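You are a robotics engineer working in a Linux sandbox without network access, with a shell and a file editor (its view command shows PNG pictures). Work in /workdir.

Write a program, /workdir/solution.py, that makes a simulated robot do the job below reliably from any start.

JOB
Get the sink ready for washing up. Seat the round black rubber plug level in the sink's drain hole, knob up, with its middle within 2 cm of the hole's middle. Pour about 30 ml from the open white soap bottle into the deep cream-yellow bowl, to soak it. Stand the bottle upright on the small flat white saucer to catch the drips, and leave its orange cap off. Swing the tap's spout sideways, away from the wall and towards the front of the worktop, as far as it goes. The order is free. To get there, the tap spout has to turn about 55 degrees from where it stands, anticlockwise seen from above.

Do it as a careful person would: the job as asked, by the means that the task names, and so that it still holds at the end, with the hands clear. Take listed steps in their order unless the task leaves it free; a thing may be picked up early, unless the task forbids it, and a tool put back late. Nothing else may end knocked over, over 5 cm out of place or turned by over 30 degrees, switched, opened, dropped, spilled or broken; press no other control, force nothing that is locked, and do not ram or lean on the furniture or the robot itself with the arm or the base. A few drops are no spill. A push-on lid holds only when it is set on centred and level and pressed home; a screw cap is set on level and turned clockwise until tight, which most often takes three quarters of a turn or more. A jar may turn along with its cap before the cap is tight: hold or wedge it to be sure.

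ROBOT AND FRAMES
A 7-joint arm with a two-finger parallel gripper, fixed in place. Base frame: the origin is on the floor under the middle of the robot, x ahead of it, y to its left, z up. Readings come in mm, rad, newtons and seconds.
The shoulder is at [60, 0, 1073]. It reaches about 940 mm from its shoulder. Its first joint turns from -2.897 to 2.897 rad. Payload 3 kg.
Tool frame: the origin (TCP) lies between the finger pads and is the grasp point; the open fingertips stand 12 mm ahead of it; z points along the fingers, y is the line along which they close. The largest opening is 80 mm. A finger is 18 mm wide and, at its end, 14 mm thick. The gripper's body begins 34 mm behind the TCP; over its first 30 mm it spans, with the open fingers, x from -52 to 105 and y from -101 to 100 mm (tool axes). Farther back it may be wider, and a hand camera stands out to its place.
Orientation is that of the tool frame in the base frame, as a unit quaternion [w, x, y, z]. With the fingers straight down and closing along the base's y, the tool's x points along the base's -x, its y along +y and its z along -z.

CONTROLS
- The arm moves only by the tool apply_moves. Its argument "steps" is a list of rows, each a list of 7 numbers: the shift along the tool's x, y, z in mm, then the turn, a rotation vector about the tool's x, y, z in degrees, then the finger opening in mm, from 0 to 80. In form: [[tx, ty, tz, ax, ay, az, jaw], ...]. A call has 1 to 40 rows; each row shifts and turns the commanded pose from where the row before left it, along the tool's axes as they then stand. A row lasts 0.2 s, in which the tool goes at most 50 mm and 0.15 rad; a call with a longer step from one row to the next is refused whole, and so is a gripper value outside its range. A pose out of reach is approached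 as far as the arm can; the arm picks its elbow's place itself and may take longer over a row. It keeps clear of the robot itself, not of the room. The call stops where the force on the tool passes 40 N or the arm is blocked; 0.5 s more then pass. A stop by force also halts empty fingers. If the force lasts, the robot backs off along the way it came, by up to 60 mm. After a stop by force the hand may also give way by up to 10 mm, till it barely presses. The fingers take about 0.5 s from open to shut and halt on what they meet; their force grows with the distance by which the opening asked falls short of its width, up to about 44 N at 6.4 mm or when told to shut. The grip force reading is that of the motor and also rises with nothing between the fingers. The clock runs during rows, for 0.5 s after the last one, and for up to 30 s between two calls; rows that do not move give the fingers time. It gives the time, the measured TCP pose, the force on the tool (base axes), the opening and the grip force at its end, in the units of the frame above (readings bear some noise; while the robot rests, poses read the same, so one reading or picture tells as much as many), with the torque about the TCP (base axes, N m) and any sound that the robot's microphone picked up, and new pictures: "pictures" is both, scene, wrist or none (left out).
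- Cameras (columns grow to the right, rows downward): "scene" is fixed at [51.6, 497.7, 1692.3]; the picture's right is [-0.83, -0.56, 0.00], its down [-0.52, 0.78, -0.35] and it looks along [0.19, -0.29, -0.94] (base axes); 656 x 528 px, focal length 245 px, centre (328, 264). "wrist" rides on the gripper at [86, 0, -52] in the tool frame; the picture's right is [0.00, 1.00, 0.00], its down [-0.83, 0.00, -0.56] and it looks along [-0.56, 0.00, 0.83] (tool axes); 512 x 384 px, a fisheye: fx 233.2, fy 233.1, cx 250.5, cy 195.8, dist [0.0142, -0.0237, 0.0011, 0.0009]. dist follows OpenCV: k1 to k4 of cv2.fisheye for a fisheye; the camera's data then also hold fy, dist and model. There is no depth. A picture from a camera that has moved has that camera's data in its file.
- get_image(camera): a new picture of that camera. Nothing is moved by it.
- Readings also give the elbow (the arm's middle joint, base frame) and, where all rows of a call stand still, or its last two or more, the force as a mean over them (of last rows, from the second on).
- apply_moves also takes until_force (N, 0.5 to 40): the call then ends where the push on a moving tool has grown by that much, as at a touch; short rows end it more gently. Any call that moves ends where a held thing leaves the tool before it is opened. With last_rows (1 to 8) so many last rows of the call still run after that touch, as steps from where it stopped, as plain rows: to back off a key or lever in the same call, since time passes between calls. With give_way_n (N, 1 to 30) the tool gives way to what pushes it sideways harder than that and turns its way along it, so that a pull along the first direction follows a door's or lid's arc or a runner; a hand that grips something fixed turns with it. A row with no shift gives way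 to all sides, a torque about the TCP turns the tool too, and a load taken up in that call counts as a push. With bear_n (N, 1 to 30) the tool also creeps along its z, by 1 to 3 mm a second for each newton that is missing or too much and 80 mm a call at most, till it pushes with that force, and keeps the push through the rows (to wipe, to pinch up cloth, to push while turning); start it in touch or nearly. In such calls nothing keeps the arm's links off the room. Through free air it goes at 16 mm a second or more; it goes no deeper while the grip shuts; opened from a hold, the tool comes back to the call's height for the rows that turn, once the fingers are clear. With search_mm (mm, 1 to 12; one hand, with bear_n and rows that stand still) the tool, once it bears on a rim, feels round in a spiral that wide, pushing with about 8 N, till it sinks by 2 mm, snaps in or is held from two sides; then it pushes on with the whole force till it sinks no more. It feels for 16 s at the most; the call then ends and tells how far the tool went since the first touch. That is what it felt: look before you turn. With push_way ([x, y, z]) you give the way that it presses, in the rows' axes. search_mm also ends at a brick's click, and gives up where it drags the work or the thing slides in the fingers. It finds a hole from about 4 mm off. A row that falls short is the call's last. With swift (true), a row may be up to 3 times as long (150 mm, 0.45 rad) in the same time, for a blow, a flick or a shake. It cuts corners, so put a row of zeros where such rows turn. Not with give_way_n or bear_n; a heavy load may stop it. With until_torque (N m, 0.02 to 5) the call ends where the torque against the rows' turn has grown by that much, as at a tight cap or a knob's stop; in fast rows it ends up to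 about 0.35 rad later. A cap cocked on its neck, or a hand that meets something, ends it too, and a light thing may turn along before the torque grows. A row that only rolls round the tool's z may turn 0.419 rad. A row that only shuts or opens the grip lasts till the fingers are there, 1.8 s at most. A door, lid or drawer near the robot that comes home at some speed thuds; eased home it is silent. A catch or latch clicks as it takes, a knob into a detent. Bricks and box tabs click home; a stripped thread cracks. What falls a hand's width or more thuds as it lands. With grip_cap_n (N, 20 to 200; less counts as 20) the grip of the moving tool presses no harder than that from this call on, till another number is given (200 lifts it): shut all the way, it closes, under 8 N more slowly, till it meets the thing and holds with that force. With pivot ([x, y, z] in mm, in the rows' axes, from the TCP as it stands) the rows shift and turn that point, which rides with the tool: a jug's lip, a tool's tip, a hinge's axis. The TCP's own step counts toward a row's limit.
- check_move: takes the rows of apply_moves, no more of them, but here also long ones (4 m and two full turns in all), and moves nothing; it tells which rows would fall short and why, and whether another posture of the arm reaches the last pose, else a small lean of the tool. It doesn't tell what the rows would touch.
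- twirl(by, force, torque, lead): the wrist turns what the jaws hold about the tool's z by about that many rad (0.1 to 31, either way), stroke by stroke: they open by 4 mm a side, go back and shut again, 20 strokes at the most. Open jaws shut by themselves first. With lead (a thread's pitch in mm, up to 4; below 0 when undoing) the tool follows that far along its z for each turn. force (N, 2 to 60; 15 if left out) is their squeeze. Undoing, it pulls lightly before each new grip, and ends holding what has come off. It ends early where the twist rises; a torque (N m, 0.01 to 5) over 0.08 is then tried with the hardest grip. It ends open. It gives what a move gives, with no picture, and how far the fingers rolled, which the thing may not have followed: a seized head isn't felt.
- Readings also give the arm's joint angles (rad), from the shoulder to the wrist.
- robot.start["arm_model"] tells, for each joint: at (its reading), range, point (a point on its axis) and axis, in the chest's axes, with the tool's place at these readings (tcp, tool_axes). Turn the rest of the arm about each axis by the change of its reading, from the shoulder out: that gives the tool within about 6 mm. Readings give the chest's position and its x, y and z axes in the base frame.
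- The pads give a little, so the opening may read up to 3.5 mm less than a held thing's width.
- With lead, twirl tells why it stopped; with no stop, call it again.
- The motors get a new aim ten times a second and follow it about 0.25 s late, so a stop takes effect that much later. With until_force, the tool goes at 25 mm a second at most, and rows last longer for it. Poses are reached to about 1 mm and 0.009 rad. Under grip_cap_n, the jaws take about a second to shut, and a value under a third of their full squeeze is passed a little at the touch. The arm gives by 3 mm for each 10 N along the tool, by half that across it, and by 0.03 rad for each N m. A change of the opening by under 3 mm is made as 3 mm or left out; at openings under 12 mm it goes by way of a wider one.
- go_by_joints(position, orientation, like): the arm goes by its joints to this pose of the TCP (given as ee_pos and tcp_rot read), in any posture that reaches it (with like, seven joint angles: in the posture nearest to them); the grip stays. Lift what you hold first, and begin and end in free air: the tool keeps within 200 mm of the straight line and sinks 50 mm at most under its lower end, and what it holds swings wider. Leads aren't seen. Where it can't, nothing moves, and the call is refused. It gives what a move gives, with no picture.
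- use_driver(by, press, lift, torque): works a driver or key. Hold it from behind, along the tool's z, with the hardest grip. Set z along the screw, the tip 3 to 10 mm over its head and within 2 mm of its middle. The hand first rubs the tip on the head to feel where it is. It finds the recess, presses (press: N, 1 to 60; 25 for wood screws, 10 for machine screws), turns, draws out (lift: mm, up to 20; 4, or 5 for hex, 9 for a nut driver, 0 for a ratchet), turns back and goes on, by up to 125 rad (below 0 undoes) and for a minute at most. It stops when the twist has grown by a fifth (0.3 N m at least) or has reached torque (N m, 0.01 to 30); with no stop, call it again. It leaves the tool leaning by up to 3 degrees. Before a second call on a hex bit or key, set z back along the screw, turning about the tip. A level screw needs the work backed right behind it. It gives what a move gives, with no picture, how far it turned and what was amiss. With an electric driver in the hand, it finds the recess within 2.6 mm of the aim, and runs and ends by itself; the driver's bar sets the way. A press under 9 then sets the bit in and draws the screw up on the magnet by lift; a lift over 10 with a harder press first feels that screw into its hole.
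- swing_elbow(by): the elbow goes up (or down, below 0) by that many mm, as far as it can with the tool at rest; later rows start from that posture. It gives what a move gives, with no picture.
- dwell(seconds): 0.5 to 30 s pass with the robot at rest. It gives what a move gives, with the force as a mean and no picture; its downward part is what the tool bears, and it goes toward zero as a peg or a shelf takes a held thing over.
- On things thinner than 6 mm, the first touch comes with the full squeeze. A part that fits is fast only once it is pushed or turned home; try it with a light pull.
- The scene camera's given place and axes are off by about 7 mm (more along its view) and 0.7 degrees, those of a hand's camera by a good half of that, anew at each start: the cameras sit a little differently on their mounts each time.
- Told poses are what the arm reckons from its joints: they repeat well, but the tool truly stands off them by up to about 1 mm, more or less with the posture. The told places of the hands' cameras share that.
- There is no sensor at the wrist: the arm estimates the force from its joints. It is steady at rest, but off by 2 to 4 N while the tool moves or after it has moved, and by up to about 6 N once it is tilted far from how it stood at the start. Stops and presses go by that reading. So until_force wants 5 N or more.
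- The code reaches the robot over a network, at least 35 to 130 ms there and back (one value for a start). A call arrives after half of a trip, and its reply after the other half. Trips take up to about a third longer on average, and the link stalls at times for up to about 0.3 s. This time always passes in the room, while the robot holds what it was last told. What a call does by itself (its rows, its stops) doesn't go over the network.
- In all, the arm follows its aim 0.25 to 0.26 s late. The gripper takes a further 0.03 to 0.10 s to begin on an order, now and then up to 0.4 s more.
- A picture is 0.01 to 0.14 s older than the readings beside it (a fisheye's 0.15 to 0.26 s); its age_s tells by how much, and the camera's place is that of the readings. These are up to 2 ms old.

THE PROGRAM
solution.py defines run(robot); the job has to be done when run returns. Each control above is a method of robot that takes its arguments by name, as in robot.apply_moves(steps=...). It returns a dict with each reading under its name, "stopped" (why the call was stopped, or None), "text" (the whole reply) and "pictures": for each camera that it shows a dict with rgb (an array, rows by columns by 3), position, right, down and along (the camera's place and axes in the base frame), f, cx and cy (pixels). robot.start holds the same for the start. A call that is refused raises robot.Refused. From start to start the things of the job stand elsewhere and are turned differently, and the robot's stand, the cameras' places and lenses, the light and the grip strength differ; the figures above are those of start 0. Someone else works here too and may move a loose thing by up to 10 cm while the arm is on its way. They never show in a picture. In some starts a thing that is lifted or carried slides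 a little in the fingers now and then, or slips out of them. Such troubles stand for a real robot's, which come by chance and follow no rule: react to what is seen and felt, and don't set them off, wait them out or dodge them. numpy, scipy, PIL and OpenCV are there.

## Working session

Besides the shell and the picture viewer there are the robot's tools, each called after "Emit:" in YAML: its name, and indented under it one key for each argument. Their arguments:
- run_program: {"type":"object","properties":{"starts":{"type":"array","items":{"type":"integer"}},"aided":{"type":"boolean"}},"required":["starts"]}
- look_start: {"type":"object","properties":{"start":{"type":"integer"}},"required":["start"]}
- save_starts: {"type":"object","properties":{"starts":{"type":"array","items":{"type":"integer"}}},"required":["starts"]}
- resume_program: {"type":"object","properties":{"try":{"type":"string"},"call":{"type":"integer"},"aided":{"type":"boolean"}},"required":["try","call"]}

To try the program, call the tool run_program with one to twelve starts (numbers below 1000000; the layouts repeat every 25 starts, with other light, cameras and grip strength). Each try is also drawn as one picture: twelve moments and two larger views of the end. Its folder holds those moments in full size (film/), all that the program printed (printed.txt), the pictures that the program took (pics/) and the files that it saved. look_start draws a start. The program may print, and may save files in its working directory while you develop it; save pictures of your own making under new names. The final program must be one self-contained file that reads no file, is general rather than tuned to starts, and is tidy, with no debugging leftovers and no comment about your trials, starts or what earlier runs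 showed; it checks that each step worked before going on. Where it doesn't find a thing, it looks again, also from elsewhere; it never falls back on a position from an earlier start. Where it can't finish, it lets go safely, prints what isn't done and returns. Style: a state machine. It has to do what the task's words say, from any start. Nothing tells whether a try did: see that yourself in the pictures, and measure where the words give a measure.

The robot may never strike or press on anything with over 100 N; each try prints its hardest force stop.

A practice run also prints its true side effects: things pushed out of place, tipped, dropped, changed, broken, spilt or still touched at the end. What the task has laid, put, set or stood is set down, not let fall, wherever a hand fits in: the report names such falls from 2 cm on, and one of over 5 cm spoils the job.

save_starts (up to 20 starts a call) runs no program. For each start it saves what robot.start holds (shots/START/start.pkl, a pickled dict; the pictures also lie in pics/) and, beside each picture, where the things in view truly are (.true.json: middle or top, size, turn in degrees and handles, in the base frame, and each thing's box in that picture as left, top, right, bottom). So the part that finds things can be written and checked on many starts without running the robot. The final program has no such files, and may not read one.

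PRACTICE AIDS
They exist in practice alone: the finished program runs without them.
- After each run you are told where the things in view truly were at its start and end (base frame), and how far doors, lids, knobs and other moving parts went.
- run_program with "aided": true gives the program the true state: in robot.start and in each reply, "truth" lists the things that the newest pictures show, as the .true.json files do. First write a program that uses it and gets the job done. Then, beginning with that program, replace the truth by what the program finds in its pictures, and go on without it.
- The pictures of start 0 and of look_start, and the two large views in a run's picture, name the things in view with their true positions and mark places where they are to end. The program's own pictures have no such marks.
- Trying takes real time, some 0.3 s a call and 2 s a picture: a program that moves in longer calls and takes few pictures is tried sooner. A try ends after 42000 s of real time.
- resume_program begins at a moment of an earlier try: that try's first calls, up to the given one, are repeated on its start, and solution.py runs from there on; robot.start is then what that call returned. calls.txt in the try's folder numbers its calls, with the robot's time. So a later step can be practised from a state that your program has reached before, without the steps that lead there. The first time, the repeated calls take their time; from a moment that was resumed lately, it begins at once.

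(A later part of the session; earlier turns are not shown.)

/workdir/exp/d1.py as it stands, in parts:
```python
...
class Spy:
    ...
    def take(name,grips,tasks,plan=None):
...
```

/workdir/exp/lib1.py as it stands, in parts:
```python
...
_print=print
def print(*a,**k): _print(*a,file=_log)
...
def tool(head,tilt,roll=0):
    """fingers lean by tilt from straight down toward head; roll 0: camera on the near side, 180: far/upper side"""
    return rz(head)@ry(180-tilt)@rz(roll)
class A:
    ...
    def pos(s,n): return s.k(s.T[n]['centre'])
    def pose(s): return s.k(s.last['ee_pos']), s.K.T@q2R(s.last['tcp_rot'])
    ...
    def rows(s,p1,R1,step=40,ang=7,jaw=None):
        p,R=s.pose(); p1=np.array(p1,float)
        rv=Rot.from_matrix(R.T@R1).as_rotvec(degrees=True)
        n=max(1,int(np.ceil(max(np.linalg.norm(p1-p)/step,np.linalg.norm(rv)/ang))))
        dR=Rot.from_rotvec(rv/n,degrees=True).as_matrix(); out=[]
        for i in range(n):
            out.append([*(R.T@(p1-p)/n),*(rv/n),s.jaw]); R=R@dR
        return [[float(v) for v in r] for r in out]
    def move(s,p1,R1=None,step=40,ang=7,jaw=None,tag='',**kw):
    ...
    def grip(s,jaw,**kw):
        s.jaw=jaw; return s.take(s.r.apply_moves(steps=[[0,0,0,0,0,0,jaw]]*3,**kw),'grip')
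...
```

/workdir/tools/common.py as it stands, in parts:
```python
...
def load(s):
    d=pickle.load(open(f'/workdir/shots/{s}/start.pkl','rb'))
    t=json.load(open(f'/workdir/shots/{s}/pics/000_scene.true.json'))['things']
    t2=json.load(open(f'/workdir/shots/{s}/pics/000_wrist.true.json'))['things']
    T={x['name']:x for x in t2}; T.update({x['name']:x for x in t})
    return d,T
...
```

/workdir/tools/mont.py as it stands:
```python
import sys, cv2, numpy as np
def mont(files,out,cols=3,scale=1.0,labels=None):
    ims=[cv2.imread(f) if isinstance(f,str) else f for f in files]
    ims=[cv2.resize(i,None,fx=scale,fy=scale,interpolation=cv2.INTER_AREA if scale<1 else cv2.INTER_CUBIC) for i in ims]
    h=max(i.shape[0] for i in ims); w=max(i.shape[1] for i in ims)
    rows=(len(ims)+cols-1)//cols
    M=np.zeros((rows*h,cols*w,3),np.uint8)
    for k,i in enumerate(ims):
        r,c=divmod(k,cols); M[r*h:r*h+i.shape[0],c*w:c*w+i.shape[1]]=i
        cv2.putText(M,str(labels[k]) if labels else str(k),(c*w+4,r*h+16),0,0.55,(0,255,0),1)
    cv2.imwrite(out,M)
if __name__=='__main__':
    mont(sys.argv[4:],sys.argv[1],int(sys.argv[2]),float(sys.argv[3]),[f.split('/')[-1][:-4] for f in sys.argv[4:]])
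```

```bash
cd /workdir; cut -c1-200 runs/010_start8/log.txt | grep -nE "plug (key|down|press|left)|TOUCH|PRESS|spout" | cut -c1-330 | tail -42; cat > tools/show.py <<'E'
import sys,pickle,cv2,re; sys.path.insert(0,'tools'); from mont import mont
def pics(run,rgb=True):
    M=pickle.load(open(f'/workdir/runs/{run}/meta.pkl','rb'))
    for p in M['pics']: p['file']=f"/workdir/runs/{run}/pics/{p['n']:03d}_{p['cam']}.png"
    return M
if __name__=='__main__':
    ims=[];lab=[]
    for run in sys.argv[4:]:
        for p in pics(run)['pics']:
            if re.search(sys.argv[1],p['tag']+' '+p['cam']): ims.append(cv2.resize(cv2.imread(p['file']),(512,384))); lab.append(f"{run[9:]}:{p['n']} {p['tag']}")
    print(len(ims)); mont(ims,'view/a.png',int(sys.argv[2]),float(sys.argv[3]),lab)
E
python3 tools/show.py 'plug|spout' 6 0.62 010_start8
```

```text
105:86 plug left2 go_by0 t 135.5 p [ -84.8 -206.1 1078.7] z [  2.6 -17.6 -98.4] F [ 0.6 -1.6 -1. ] w 44.3 0.0 q [-13.   3.  52. 116. -14.  61.  83.] 
121:101 plug key1 apply1 t 152.1 p [-65.5 -20.6 948.3] z [ 13.1 -12.5 -98.3] F [ 0.6  1.  -1.8] w 19.7 34.6 q [  6.  21.  52. 121. -36.  45.  80.] 
122:102 plug key1 apply4 t 153.5 p [-31.8   0.4 873.5] z [ 11.8 -12.4 -98.5] F [-0.8  0.7 -0.3] w 19.7 35.1 q [ 17.  35.  43. 112. -47.  45.  89.] 
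123:103 plug key2 apply1 t 154.3 p [-32.2   0.4 873.3] z [ 11.6 -12.6 -98.5] F [-1.5  0.6  0. ] w 19.7 35.1 q [ 17.  35.  43. 112. -47.  45.  89.] 
124:104 plug key2 apply3 t 155.4 p [  0.    0.8 822.8] z [ 12.4 -11.5 -98.6] F [-0.8  1.1  0.2] w 19.7 35.5 q [ 22.  44.  37. 104. -51.  43.  89.] 
125:105 plug key3 apply1 t 156.2 p [  0.    0.4 823.2] z [ 12.4 -11.6 -98.6] F [-0.6  1.1 -0.7] w 19.7 34.6 q [ 22.  44.  38. 104. -51.  43.  89.] 
126:106 plug key3 apply2 t 157.1 p [ -0.4  -0.8 787.1] z [ 12.3 -12.5 -98.5] F [-3.5 -3.3  5.4] w 19.7 35.4 q [ 23.  49.  36. 102. -55.  42.  92.] 
127:107 plug key4 apply1 t 157.9 p [ -0.4  -0.8 787.1] z [ 12.4 -12.7 -98.4] F [-3.6 -2.8  5.4] w 19.7 34.9 q [ 23.  49.  36. 102. -55.  42.  92.] 
128:108 plug key4 apply13 t 159.2 p [ -0.4  -0.8 787.1] z [ 12.4 -12.7 -98.4] F [-1.1 -0.8  1.3] w 19.7 35.2 q [ 23.  49.  36. 102. -55.  42.  92.] STOP stopped in row 4: the force on the tool changed by 
129:109 plug down apply1 t 160.0 p [ -0.4  -0.8 787.1] z [ 12.4 -12.7 -98.4] F [-1.3 -0.6  0.7] w 19.7 34.4 q [ 23.  49.  36. 102. -55.  42.  92.] 
130:TOUCH True [ -0.3  -0.9 763.1] {'name': 'sink plug', 'centre': [435.0, 536.0, 777.0], 'size': [64.0, 64.0, 27.0], 'yaw': -60.0, 'tilt': 0, 'foot_top_z': [763.0, 790.0], 'handles': [[435.0, 536.0, 786.
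131:110 plug down apply8 t 161.8 p [ -0.6  -0.7 787.1] z [ 12.3 -12.5 -98.5] F [-2.2 -0.9  1.8] w 19.7 35.2 q [ 23.  48.  35. 102. -55.  42.  92.] STOP stopped in row 7: the force on the tool changed by a
132:111 plug pressed apply1 t 162.6 p [ -0.6  -0.7 787.1] z [ 12.3 -12.5 -98.5] F [-2.3 -0.7  0.9] w 19.7 35.0 q [ 23.  48.  35. 102. -55.  42.  92.] 
133:PRESS True [ -0.6  -0.8 763.1] {'name': 'sink plug', 'centre': [435.0, 536.0, 777.0], 'size': [64.0, 64.0, 27.0], 'yaw': -60.0, 'tilt': 0, 'foot_top_z': [763.0, 790.0], 'handles': [[435.0, 536.0, 786.
134:112 plug pressed apply2 t 163.7 p [  0.   -0.4 786.2] z [ 12.3 -12.5 -98.5] F [-0.1  0.4  0.5] w 43.7 0.1 q [ 24.  49.  35. 102. -55.  42.  92.] 
135:113 plug pressed apply3 t 164.9 p [ -7.4   7.  840.5] z [ 12.3 -12.5 -98.5] F [-0.1 -0.4 -0.6] w 43.7 0.1 q [ 21.  42.  39. 106. -50.  45.  89.] 
136:114 plug left1 apply1 t 165.7 p [ -7.3   7.1 840.4] z [ 12.3 -12.5 -98.5] F [-0.  -0.6 -0.5] w 43.7 0.1 q [ 21.  42.  39. 106. -50.  45.  89.] 
137:115 plug left1 apply2 t 166.6 p [-13.9  14.  894.5] z [ 12.4 -12.4 -98.5] F [-1.3  1.1  0.9] w 43.7 0.1 q [ 18.  36.  44. 107. -46.  48.  87.] 
138:116 plug left2 apply1 t 167.4 p [-13.5  14.1 894.2] z [ 12.3 -12.5 -98.5] F [-1.7  0.3  0.6] w 43.7 0.0 q [ 18.  36.  44. 107. -46.  48.  87.] 
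140:117 plug left2 apply5 t 168.9 p [ -65.5  -21.1 1009.9] z [ 12.3 -12.5 -98.5] F [-1.5 -0.2  0. ] w 43.7 0.0 q [  0.  15.  58. 119. -28.  51.  74.] 
141:118 plug left3 apply1 t 169.7 p [ -64.9  -20.2 1009.3] z [ 12.3 -12.5 -98.5] F [-0.6  0.2  0.6] w 43.7 0.1 q [  0.  15.  58. 118. -28.  51.  74.] 
143:119 plug left3 apply2 t 171.0 p [ -64.9  -20.2 1009.3] z [ 12.3 -12.5 -98.5] F [-0.6  0.1  0.6] w 69.7 0.1 q [  0.  15.  58. 118. -28.  51.  74.] 
144:120 plug left3 go_by0 t 172.4 p [ -84.1  134.1 1119.2] z [ 12.9  -4.2 -99.1] F [-1.1  0.5 -0.3] w 69.7 0.1 q [ 12.  13.  63. 104. -19.  66.  71.] 
145:121 plug left3 go_by0 t 173.9 p [  69.   -70.3 1183.7] z [ 35.2 -35.1 -86.8] F [-1.9 -0.6 -1.4] w 69.7 0.1 q [ 13.  27.  54.  83. -50.  71.  74.] 
146:122 spout over apply1 t 174.7 p [  69.2  -70.3 1183.8] z [ 35.5 -35.2 -86.6] F [-1.3 -0.4 -1.3] w 69.7 0.1 q [ 13.  26.  53.  83. -50.  70.  74.] 
147:123 spout over apply4 t 176.0 p [  68.8  -69.5 1104.1] z [ 35.7 -35.3 -86.5] F [-0.1  0.1  1.2] w 69.7 0.1 q [ 13.  28.  50.  92. -54.  62.  80.] 
148:124 spout over apply2 t 177.4 p [  68.7  -69.3 1103.8] z [ 35.5 -35.2 -86.6] F [-0.3  0.6 -0.3] w 22.2 35.3 q [ 13.  28.  50.  92. -54.  62.  80.] 
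149:125 spout held apply1 t 178.1 p [  68.7  -69.3 1103.8] z [ 35.5 -35.2 -86.6] F [-0.4  0.6 -0.3] w 22.2 35.0 q [ 13.  28.  50.  92. -54.  62.  80.] 
150:126 spout held apply2 t 179.3 p [  68.9  -69.4 1103.9] z [ 35.2 -35.6 -86.6] F [0.2 1.2 0.2] w 29.1 0.0 q [ 13.  28.  50.  91. -54.  63.  80.] 
151:127 spout held apply14 t 182.7 p [  24.3 -187.5 1104.6] z [ 49.7   3.8 -86.7] F [-0.2  3.7 -0.5] w 29.3 0.7 q [-31.  27.  76. 112. -36.  35.  12.] 
152:128 spout 184 apply1 t 183.4 p [  24.3 -186.9 1104.5] z [ 49.6   3.8 -86.7] F [ 0.1  3.  -0.5] w 29.1 0.1 q [-31.  27.  76. 112. -36.  34.  12.] 
153:{'name': 'tap spout', 'centre': [633.0, 479.0, 1085.0], 'handles': [[624.0, 469.0, 1113.0]], 'moves': 'turns', 'axis': [0.0, 0.0, 1.0], 'pivot': [684.0, 537.0, 1002.0], 'now': 68.6, 'shut_open': [-10.
154:129 spout 184 apply40 t 187.2 p [  41.3 -202.2 1104.4] z [ 47.9  13.8 -86.7] F [-0.9  6.3 -0.4] w 29.7 2.0 q [-30.  37.  77. 106. -37.  40.  -3.] STOP stopped in row 16: the force on the tool changed 
155:130 spout push apply1 t 188.0 p [  40.7 -202.4 1104.4] z [ 47.8  14.  -86.7] F [ 0.1  6.2 -1. ] w 29.7 1.9 q [-30.  37.  77. 106. -37.  40.  -3.] 
156:131 spout push apply40 t 190.1 p [  45.1 -201.9 1103.9] z [ 46.   17.9 -86.9] F [-4.   6.3  0.9] w 30.0 3.0 q [-29.  40.  78. 104. -36.  42. -10.] STOP stopped in row 8: the force on the tool changed 
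157:132 spout push apply1 t 190.8 p [  45.1 -201.9 1103.9] z [ 46.1  18.1 -86.9] F [-4.3  6.6  1.1] w 30.0 2.2 q [-29.  40.  78. 104. -36.  42. -10.] 
158:133 spout push apply2 t 192.8 p [  44.9 -201.7 1103.9] z [ 45.9  18.  -87. ] F [-0.6  2.1  0.7] w 69.8 0.0 q [-30.  40.  78. 104. -36.  42. -10.] 
159:134 spout push apply4 t 194.2 p [  45.6 -203.2 1183.6] z [ 45.9  17.9 -87. ] F [ 0.1  2.1 -1.9] w 69.8 0.0 q [-30.  37.  82.  96. -31.  51. -12.] 
160:135 spout left apply1 t 195.0 p [  45.7 -202.9 1183.2] z [ 45.9  18.  -87. ] F [ 0.1  2.3 -1.7] w 69.8 0.2 q [-30.  37.  82.  96. -31.  51. -12.] 
161:136 spout left go_by0 t 196.7 p [ -86.8 -292.7 1078.2] z [ -3.   -2.3 -99.9] F [ 0.1  0.2 -1.2] w 69.8 0.0 q [-31.  15.  63. 108. -16.  68. -10.] 
162:137 spout left go_by0 t 198.0 p [-259.8 -356.5 1088.7] z [-33.4   7.2 -94. ] F [ 1.6 -1.5 -0.9] w 69.8 0.1 q [-33.  -7.  47. 119.  -2.  85.  -7.] 
163:138 spout left go_by0 t 200.0 p [-169.8 -151.5 1229.4] z [  -0.     0.4 -100. ] F [-1.   0.4 -0.4] w 69.8 0.0 q [-12. -22.  43. 111.  15.  85. -17.] [ WARN:0@0.011] global loadsave.cpp:275 findDecoder imread_('/workdir/runs/010_start8/pics/024_wrist.png'): can't open/read file: check file path/integrity
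Traceback (most recent call last):
  File "/workdir/tools/show.py", line 10, in <module>
    if re.search(sys.argv[1],p['tag']+' '+p['cam']): ims.append(cv2.resize(cv2.imread(p['file']),(512,384))); lab.append(f"{run[9:]}:{p['n']} {p['tag']}")
                                                                ~~~~~~~~~~^^^^^^^^^^^^^^^^^^^^^^^^^^^^^^^^^
cv2.error: OpenCV(4.12.0) /io/opencv/modules/imgproc/src/resize.cpp:4208: error: (-215:Assertion failed) !ssize.empty() in function 'resize'
```

View /workdir/view/a.png

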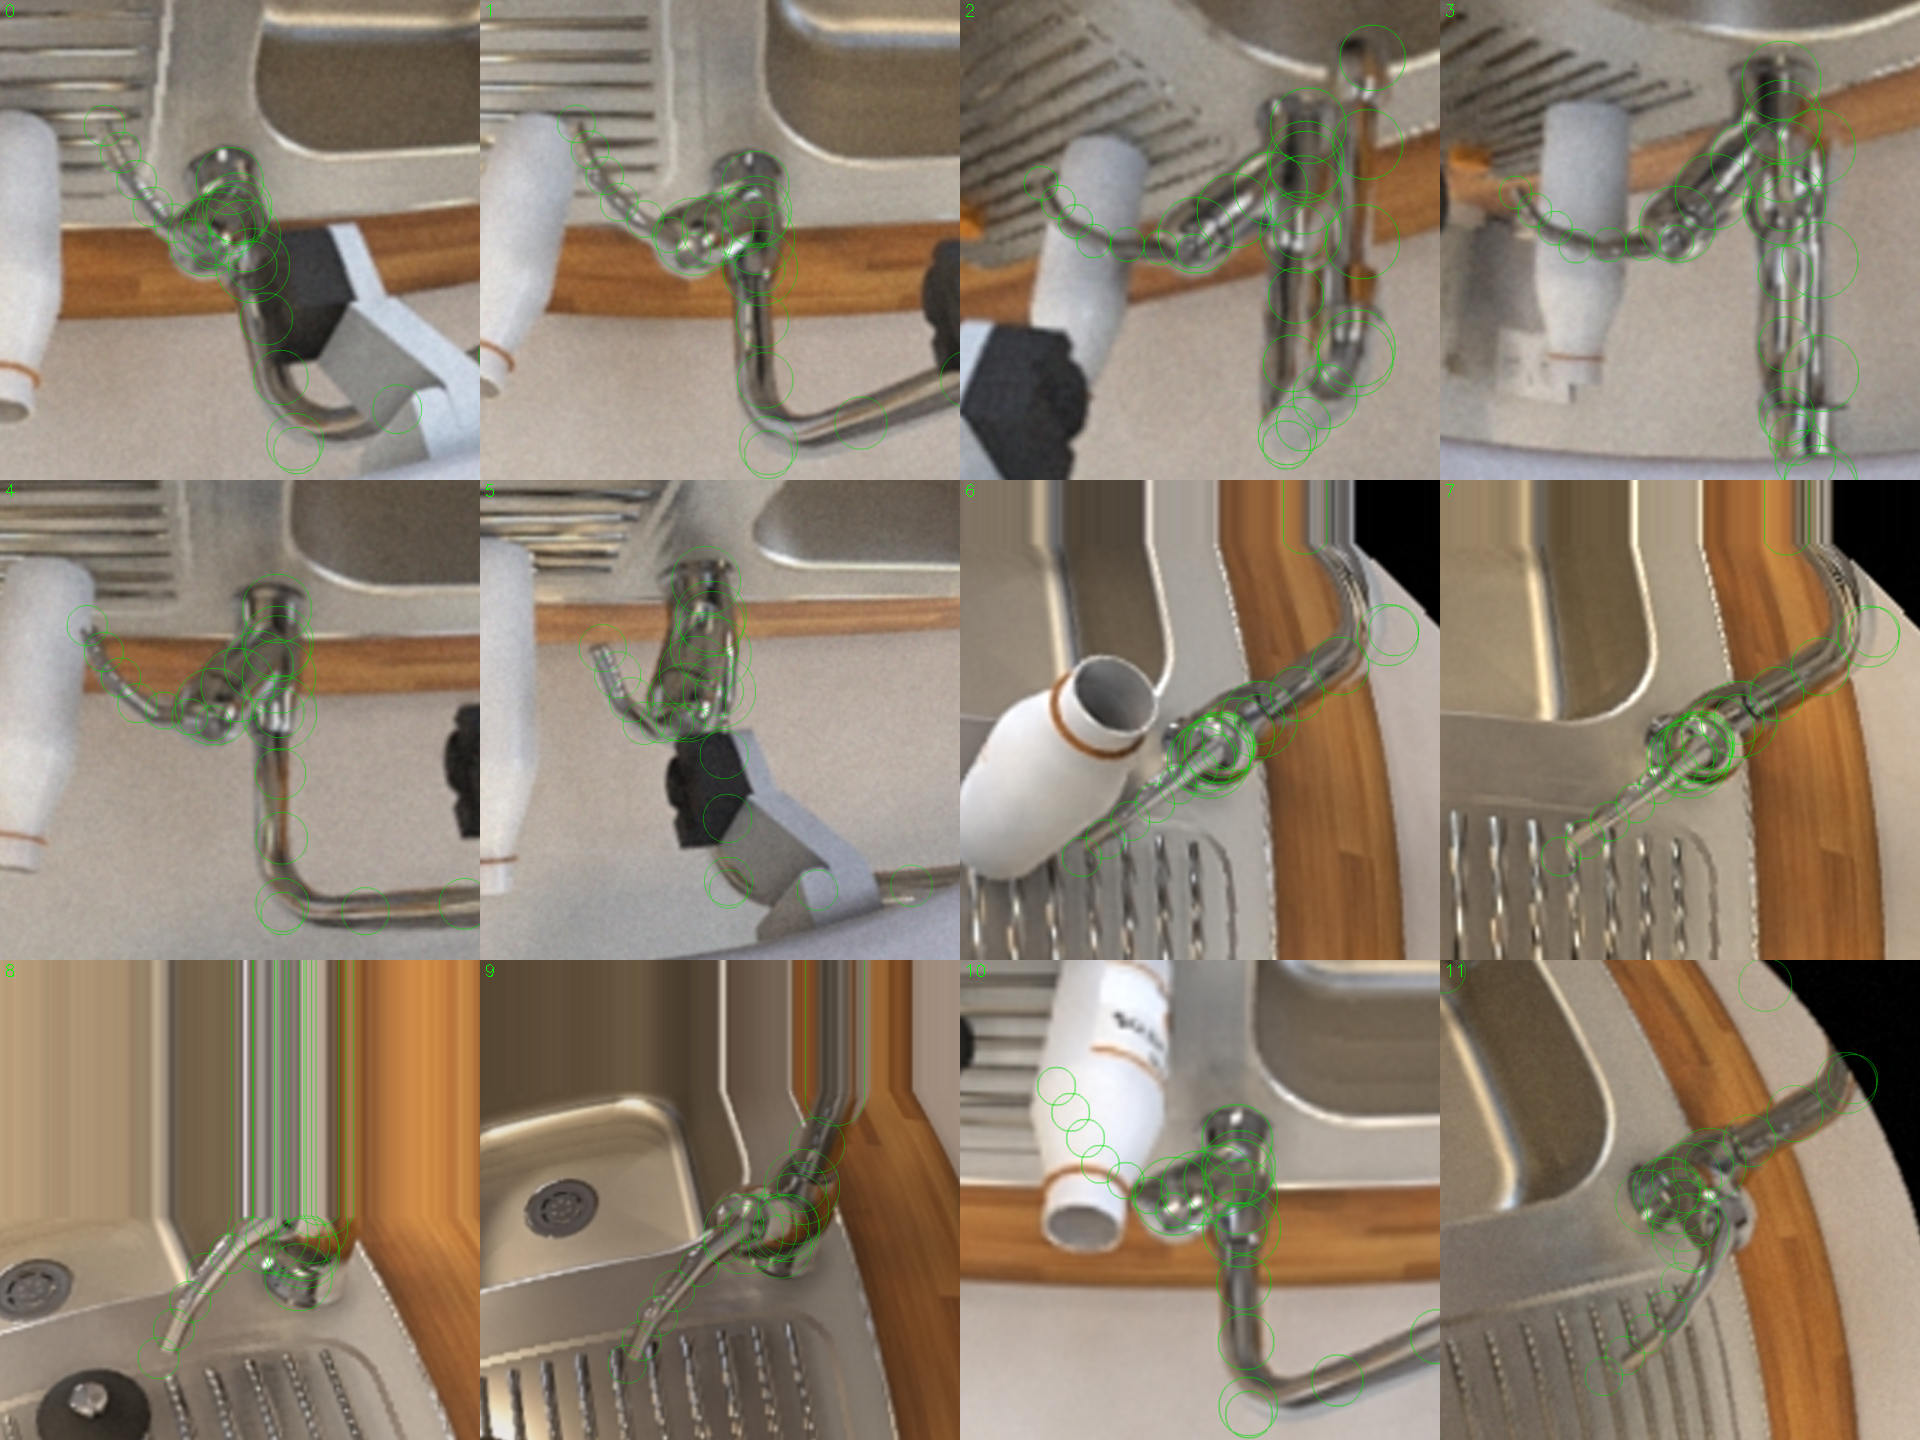

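```bash
cd /workdir; ls runs/010_start8/pics | grep png | tr '\n' ' '; du -sh runs; df -h . | tail -1; python3 tools/mont.py view/a.png 5 0.7 $(ls runs/010_start8/pics/*wrist.png | tail -20)
```

```text
000_scene.png 000_wrist.png 002_wrist.png 006_scene.png 006_wrist.png 008_wrist.png 013_wrist.png 015_wrist.png 018_wrist.png 020_wrist.png 023_wrist.png 025_wrist.png 028_wrist.png 030_wrist.png 033_wrist.png 035_wrist.png 037_wrist.png 040_wrist.png 042_wrist.png 045_scene.png 045_wrist.png 047_scene.png 047_wrist.png 049_wrist.png 051_wrist.png 055_wrist.png 057_wrist.png 060_wrist.png 068_wrist.png 070_wrist.png 072_wrist.png 078_wrist.png 080_wrist.png 083_wrist.png 085_wrist.png 087_wrist.png 090_wrist.png 092_wrist.png 094_wrist.png 097_wrist.png 100_wrist.png 102_wrist.png 106_wrist.png 108_wrist.png 110_wrist.png 113_wrist.png 115_wrist.png 117_wrist.png 119_wrist.png 122_wrist.png 124_wrist.png 126_wrist.png 129_wrist.png 131_wrist.png 133_wrist.png 136_wrist.png 139_wrist.png 141_wrist.png 145_wrist.png 149_wrist.png 152_wrist.png 155_wrist.png 157_wrist.png 160_wrist.png 165_wrist.png 168_wrist.png 401M	runs
/dev/vda        252G  1.9G   80G   3% /
```

View /workdir/view/a.png

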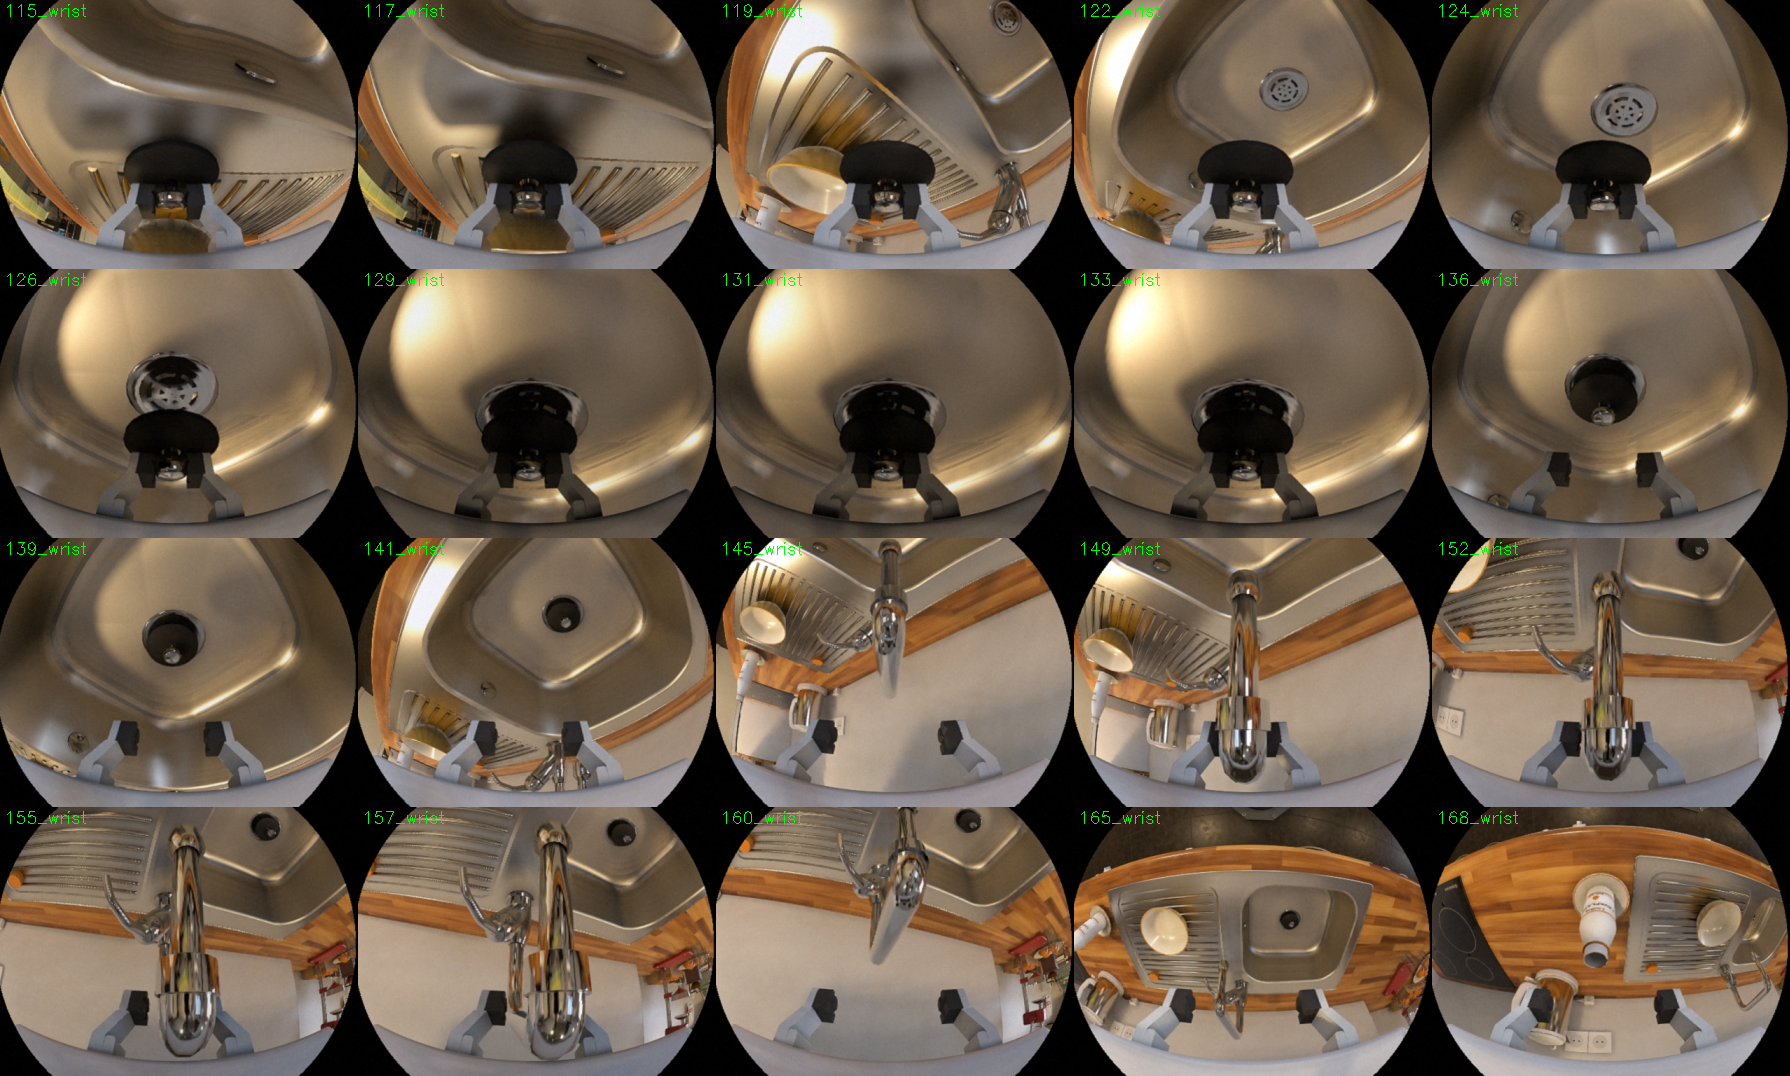

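```bash
cd /workdir; cat > exp/e7.py <<'E'
def run(robot):
    a=A(robot)
    R=tool(-45,8)
    a.move([-150,-150,1200],tool(-20,0)); a.grip(0)
    def probe(x,y,z0,z1):
        a.move([x,y,z0],R,step=30); a.move([x,y,z1],R,step=3,until_force=6); p=a.pose()[0]; a.move([x,y,z0],R,step=30); return round(float(p[2]),1)
    a.move([-220,-150,1000],R); _print('worktop',probe(-222,-150,925,895))
    a.move([-60,20,1000],R); a.move([-20,20,850],R)
    _print([(x,y,probe(x,y,785,740)) for x,y in((0,0),(10,0),(20,0),(30,0),(45,0),(0,-20),(0,-40),(0,20),(0,40),(-20,0),(-35,0),(-35,35),(40,40),(40,-35),(-30,-30))])
    a.move([-20,20,850],R); a.move([-60,20,1000],R)
E
cat exp/lib1.py exp/e7.py > solution.py; echo ok
```

```text
ok
```

Emit:
run_program:
  starts: [1]
  aided: true

```text
start 1: the program ran to its end; ended at 75 s after 55 calls; force stops 0; side effects: none; picture: runs/011_start1/film.png
truly, at the start (base frame, mm): sink plug middle [335.0, 324.0, 915.0], turned -60.0 degrees; kitchen sink bowl top [223.0, 608.0, 749.0], turned -135.0 degrees; dish soap bottle middle [550.0, 484.0, 996.0], turned 104.0 degrees; yellow cereal bowl middle [478.0, 192.0, 932.0], turned -106.0 degrees; saucer middle [629.0, -33.0, 912.0], turned -154.0 degrees; tap spout middle [395.0, 608.0, 1085.0], turned to 20.0 degrees (shut -10.0, open 75.0); kitchen tap lever middle [465.0, 537.0, 1000.0], turned to -0.0 degrees (shut 0.0, open 28.0)
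truly, at the end (base frame, mm): sink plug middle [335.0, 324.0, 915.0], turned -60.0 degrees; kitchen sink bowl top [223.0, 608.0, 749.0], turned -135.0 degrees; dish soap bottle middle [550.0, 484.0, 996.0], turned 104.0 degrees; yellow cereal bowl middle [478.0, 192.0, 932.0], turned -106.0 degrees; saucer middle [629.0, -33.0, 912.0], turned -154.0 degrees; tap spout middle [395.0, 616.0, 1085.0], turned to 13.4 degrees (shut -10.0, open 75.0); kitchen tap lever middle [465.0, 537.0, 1000.0], turned to -0.0 degrees (shut 0.0, open 28.0)
truly, parts that move: tap spout turns from -10 (shut) to 75 (open) degrees: 20 at the start, 13.2 to 20 on the way, 13.4 at the end; kitchen tap lever turns from 0 (shut) to 28 (open) degrees: -0 at the start, -0 to -0 on the way, -0 at the end
worktop 913.2
[(0, 0, 775.4), (10, 0, 776.3), (20, 0, 775.6), (30, 0, 767.5), (45, 0, 783.1), (0, -20, 774.8), (0, -40, 762.4), (0, 20, 772.8), (0, 40, 762.2), (-20, 0, 773.1), (-35, 0, 762.1), (-35, 35, 762.3), (40, 40, 762.3), (40, -35, 775.0), (-30, -30, 762.4)]
```

```bash
cd /workdir
cat > exp/e8.py <<'E'
def run(robot):
    a=A(robot); N='sink plug'
    y=a.T[N]['yaw']; d={-60:0,-13:60}.get(int(y),None)
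    p=a.pos(N); d={-122:0,-79:60,-40:120,-143:180,-95:240,-142:300}[min((-122,-79,-40,-143,-95,-142),key=lambda v:abs(v-p[0]))]
    R=tool(-45,10)
    def look():
        a.take(robot.apply_moves(steps=[[0,0,0,0,0,0,a.jaw]],pictures='wrist')); return a.pos(N)
    a.move([-150,-250,1200],tool(-20,0),jaw=44); a.move([p[0]-20,p[1],1030],R)
    for k in range(3):
        p=look(); a.move([p[0],p[1],[965,945,926][k]],R)
    a.grip(0); a.move([p[0],p[1],1000],R,step=20); a.move([-65,-200,1000],R); a.move([-65,-10,960],R); a.move([-10,0,840],R)
    u=np.array([np.cos(np.radians(d)),np.sin(np.radians(d)),0])
    out=[]
    for off in (0,3,5,7,9,11,13,16):
        a.move(u*off+[0,0,797],R,step=10); q=look(); a.move(a.pose()[0]+[*(u*off-q)[:2],0],R)
        a.move(a.pose()[0]-[0,0,26],R,step=2,until_force=6); q=look(); t0=a.T[N]['tilt']; g=a.pose()[0]
        a.grip(44); robot.dwell(seconds=1.5); e=look()
        out.append('%d:(%.0f,%.0f)t%d>(%.0f,%.0f,%.0f)t%d'%(off,q[0],q[1],t0,*e,a.T[N]['tilt']))
        if a.T[N]['tilt']>6: break
        a.move([e[0],e[1],g[2]],R); a.grip(0); a.move(a.pose()[0]+[0,0,12],R,step=6)
    _print(d,*out)
E
cat exp/lib1.py exp/e8.py > solution.py; echo ok
```

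```text
ok
```

Emit:
run_program:
  starts: [1,3,5,9,10,14]
  aided: true

```text
start 1: the program ran to its end; ended at 64 s after 54 calls; force stops 0; side effects: sink plug is still touched; picture: runs/012_start1/film.png
truly, at the start (base frame, mm): sink plug middle [335.0, 324.0, 915.0], turned -60.0 degrees; kitchen sink bowl top [223.0, 608.0, 749.0], turned -135.0 degrees; dish soap bottle middle [550.0, 484.0, 996.0], turned 104.0 degrees; yellow cereal bowl middle [478.0, 192.0, 932.0], turned -106.0 degrees; saucer middle [629.0, -33.0, 912.0], turned -154.0 degrees; tap spout middle [395.0, 608.0, 1085.0], turned to 20.0 degrees (shut -10.0, open 75.0); kitchen tap lever middle [465.0, 537.0, 1000.0], turned to -0.0 degrees (shut 0.0, open 28.0)
truly, at the end (base frame, mm): sink plug middle [232.0, 615.0, 774.0], turned -64.0 degrees; kitchen sink bowl top [223.0, 608.0, 749.0], turned -135.0 degrees; dish soap bottle middle [550.0, 484.0, 996.0], turned 104.0 degrees; yellow cereal bowl middle [478.0, 192.0, 932.0], turned -106.0 degrees; saucer middle [629.0, -33.0, 912.0], turned -154.0 degrees; tap spout middle [395.0, 608.0, 1085.0], turned to 20.0 degrees (shut -10.0, open 75.0); kitchen tap lever middle [465.0, 537.0, 1000.0], turned to -0.0 degrees (shut 0.0, open 28.0)
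truly, parts that move: tap spout turns from -10 (shut) to 75 (open) degrees: 20 at the start, 20 to 20 on the way, 20 at the end; kitchen tap lever turns from 0 (shut) to 28 (open) degrees: -0 at the start, -0 to -0 on the way, -0 at the end
0 0:(0,0)t0>(0,0,777)t0 3:(3,0)t1>(3,0,776)t1 5:(4,0)t1>(4,0,776)t1 7:(7,0)t1>(11,-1,774)t21

start 3: the program ran to its end; ended at 52 s after 43 calls; force stops 0; side effects: sink plug is still touched; picture: runs/012_start3/film.png
truly, at the start (base frame, mm): sink plug middle [559.0, -175.0, 915.0], turned -135.0 degrees; kitchen sink bowl top [638.0, 122.0, 749.0], turned -180.0 degrees; dish soap bottle middle [693.0, -360.0, 996.0], turned -51.0 degrees; yellow cereal bowl middle [550.0, -370.0, 932.0], turned 180.0 degrees; saucer middle [516.0, -793.0, 912.0], turned -122.0 degrees; tap spout middle [759.0, 1.0, 1085.0], turned to 20.0 degrees (shut -10.0, open 75.0)
truly, at the end (base frame, mm): sink plug middle [642.0, 129.0, 776.0], turned -142.0 degrees; kitchen sink bowl top [638.0, 122.0, 749.0], turned -180.0 degrees; dish soap bottle middle [693.0, -360.0, 996.0], turned -51.0 degrees; yellow cereal bowl middle [550.0, -370.0, 932.0], turned 180.0 degrees; saucer middle [516.0, -793.0, 912.0], turned -122.0 degrees; tap spout middle [759.0, 1.0, 1085.0], turned to 20.0 degrees (shut -10.0, open 75.0); kitchen tap lever middle [758.0, -100.0, 1000.0], turned to -0.0 degrees (shut 0.0, open 28.0)
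truly, parts that move: tap spout turns from -10 (shut) to 75 (open) degrees: 20 at the start, 20 to 20 on the way, 20 at the end; kitchen tap lever turns from 0 (shut) to 28 (open) degrees: -0 at the start, -0 to -0 on the way, -0 at the end
60 0:(1,0)t0>(1,0,777)t0 3:(0,2)t0>(1,2,777)t0 5:(4,5)t1>(4,7,776)t11

start 5: the program ran to its end; ended at 146 s after 101 calls; force stops 13, the hardest at 95 N; side effects: none; picture: runs/012_start5/film.png
truly, at the start (base frame, mm): sink plug middle [242.0, 533.0, 915.0], turned 33.0 degrees; kitchen sink bowl top [82.0, 750.0, 749.0], turned -135.0 degrees; dish soap bottle middle [483.0, 538.0, 996.0], turned 41.0 degrees; yellow cereal bowl middle [397.0, 368.0, 932.0], turned 123.0 degrees; saucer middle [610.0, 103.0, 912.0], turned -162.0 degrees; tap spout middle [253.0, 749.0, 1085.0], turned to 20.0 degrees (shut -10.0, open 75.0)
truly, at the end (base frame, mm): sink plug middle [283.0, 535.0, 915.0], turned 40.0 degrees; kitchen sink bowl top [82.0, 750.0, 749.0], turned -135.0 degrees; dish soap bottle middle [483.0, 538.0, 996.0], turned 41.0 degrees; yellow cereal bowl middle [397.0, 368.0, 932.0], turned 123.0 degrees; saucer middle [610.0, 103.0, 912.0], turned -162.0 degrees; tap spout middle [253.0, 751.0, 1085.0], turned to 18.7 degrees (shut -10.0, open 75.0); kitchen tap lever middle [324.0, 678.0, 1000.0], turned to -0.0 degrees (shut 0.0, open 28.0); sink cupboard door middle [-106.0, 617.0, 493.0], turned to 0.0 degrees (shut 0.0, open 95.0)
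truly, parts that move: tap spout turns from -10 (shut) to 75 (open) degrees: 20 at the start, 18.7 to 20 on the way, 18.7 at the end; kitchen tap lever turns from 0 (shut) to 28 (open) degrees: -0 at the start, -0 to -0 on the way, -0 at the end; sink cupboard door turns from 0 (shut) to 95 (open) degrees: 0 at the start, 0 to 0 on the way, 0 at the end
120 0:(-10,-294)t0>(-10,-294,915)t0 3:(-10,-294)t0>(-10,-294,915)t0 5:(-10,-294)t0>(-10,-294,915)t0 7:(-10,-294)t0>(-10,-294,915)t0 9:(-10,-294)t0>(-10,-294,915)t0 11:(-10,-294)t0>(-10,-294,915)t0 13:(-10,-294)t0>(-10,-294,915)t0 16:(-10,-294)t0>(-10,-294,915)t0

start 9: the program ran to its end; ended at 65 s after 54 calls; force stops 0; side effects: dish soap tipped; sink plug is still touched; dish soap was dropped, not set down; picture: runs/012_start9/film.png
truly, at the start (base frame, mm): sink plug middle [495.0, -288.0, 915.0], turned 162.0 degrees; kitchen sink bowl top [638.0, 72.0, 749.0], turned -180.0 degrees; dish soap bottle middle [564.0, -175.0, 996.0], turned 46.0 degrees; yellow cereal bowl middle [641.0, -423.0, 932.0], turned -176.0 degrees; saucer middle [483.0, -781.0, 912.0], turned -63.0 degrees; tap spout middle [759.0, -49.0, 1085.0], turned to 20.0 degrees (shut -10.0, open 75.0)
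truly, at the end (base frame, mm): sink plug middle [628.0, 72.0, 775.0], turned 162.0 degrees; kitchen sink bowl top [638.0, 72.0, 749.0], turned -180.0 degrees; dish soap bottle middle [605.0, 1.0, 778.0], turned -70.0 degrees; yellow cereal bowl middle [641.0, -423.0, 932.0], turned -176.0 degrees; tap spout middle [759.0, -49.0, 1085.0], turned to 20.0 degrees (shut -10.0, open 75.0); kitchen tap lever middle [758.0, -150.0, 1000.0], turned to -0.0 degrees (shut 0.0, open 28.0); sink cupboard door middle [411.0, 111.0, 493.0], turned to 0.0 degrees (shut 0.0, open 95.0)
truly, parts that move: tap spout turns from -10 (shut) to 75 (open) degrees: 20 at the start, 20 to 20 on the way, 20 at the end; kitchen tap lever turns from 0 (shut) to 28 (open) degrees: -0 at the start, -0 to -0 on the way, -0 at the end; sink cupboard door turns from 0 (shut) to 95 (open) degrees: 0 at the start, 0 to 0 on the way, 0 at the end
180 0:(1,0)t1>(1,0,776)t1 3:(-3,0)t1>(-3,0,776)t0 5:(-5,0)t0>(-5,0,776)t0 7:(-6,-1)t0>(-10,0,775)t16

start 10: the program ran to its end; ended at 66 s after 54 calls; force stops 0; side effects: sink plug is still touched; picture: runs/012_start10/film.png
truly, at the start (base frame, mm): sink plug middle [283.0, 414.0, 915.0], turned 125.0 degrees; kitchen sink bowl top [153.0, 679.0, 749.0], turned -135.0 degrees; dish soap bottle middle [542.0, 508.0, 996.0], turned 103.0 degrees; yellow cereal bowl middle [458.0, 317.0, 932.0], turned -62.0 degrees; saucer middle [591.0, 52.0, 912.0], turned -26.0 degrees; tap spout middle [324.0, 678.0, 1085.0], turned to 20.0 degrees (shut -10.0, open 75.0)
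truly, at the end (base frame, mm): sink plug middle [156.0, 670.0, 776.0], turned 120.0 degrees; kitchen sink bowl top [153.0, 679.0, 749.0], turned -135.0 degrees; dish soap bottle middle [542.0, 508.0, 996.0], turned 103.0 degrees; yellow cereal bowl middle [458.0, 317.0, 932.0], turned -62.0 degrees; saucer middle [591.0, 52.0, 912.0], turned -26.0 degrees; tap spout middle [324.0, 678.0, 1085.0], turned to 20.0 degrees (shut -10.0, open 75.0); kitchen tap lever middle [395.0, 607.0, 1000.0], turned to -0.0 degrees (shut 0.0, open 28.0)
truly, parts that move: tap spout turns from -10 (shut) to 75 (open) degrees: 20 at the start, 20 to 20 on the way, 20 at the end; kitchen tap lever turns from 0 (shut) to 28 (open) degrees: -0 at the start, -0 to -0 on the way, -0 at the end
240 0:(0,0)t1>(1,1,776)t0 3:(-1,-4)t1>(-1,-4,776)t1 5:(-3,-4)t1>(-3,-4,777)t1 7:(-4,-6)t1>(-4,-8,776)t8

start 14: the program ran to its end; ended at 62 s after 54 calls; force stops 0; side effects: sink plug is still touched; picture: runs/012_start14/film.png
truly, at the start (base frame, mm): sink plug middle [409.0, 221.0, 915.0], turned 52.0 degrees; kitchen sink bowl top [294.0, 537.0, 749.0], turned -135.0 degrees; dish soap bottle middle [634.0, 278.0, 996.0], turned 106.0 degrees; yellow cereal bowl middle [536.0, 132.0, 932.0], turned -128.0 degrees; saucer middle [763.0, -70.0, 912.0], turned -80.0 degrees; tap spout middle [465.0, 537.0, 1085.0], turned to 20.0 degrees (shut -10.0, open 75.0); kitchen tap lever middle [536.0, 466.0, 1000.0], turned to -0.0 degrees (shut 0.0, open 28.0); sink wall cupboard flap middle [335.0, 526.0, 1719.0], turned to 0.0 degrees (shut 0.0, open 88.0)
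truly, at the end (base frame, mm): sink plug middle [306.0, 535.0, 774.0], turned 55.0 degrees; kitchen sink bowl top [294.0, 537.0, 749.0], turned -135.0 degrees; dish soap bottle middle [634.0, 278.0, 996.0], turned 106.0 degrees; yellow cereal bowl middle [536.0, 132.0, 932.0], turned -128.0 degrees; saucer middle [763.0, -70.0, 912.0], turned -80.0 degrees; tap spout middle [465.0, 537.0, 1085.0], turned to 20.0 degrees (shut -10.0, open 75.0); kitchen tap lever middle [536.0, 466.0, 1000.0], turned to -0.0 degrees (shut 0.0, open 28.0)
truly, parts that move: tap spout turns from -10 (shut) to 75 (open) degrees: 20 at the start, 20 to 20 on the way, 20 at the end; kitchen tap lever turns from 0 (shut) to 28 (open) degrees: -0 at the start, -0 to -0 on the way, -0 at the end; sink wall cupboard flap turns from 0 (shut) to 88 (open) degrees: 0 at the start, 0 to 0 on the way, 0 at the end
300 0:(0,0)t1>(0,0,777)t0 3:(1,-2)t0>(1,-4,776)t0 5:(3,-4)t1>(3,-4,776)t1 7:(4,-6)t1>(7,-10,774)t24
```

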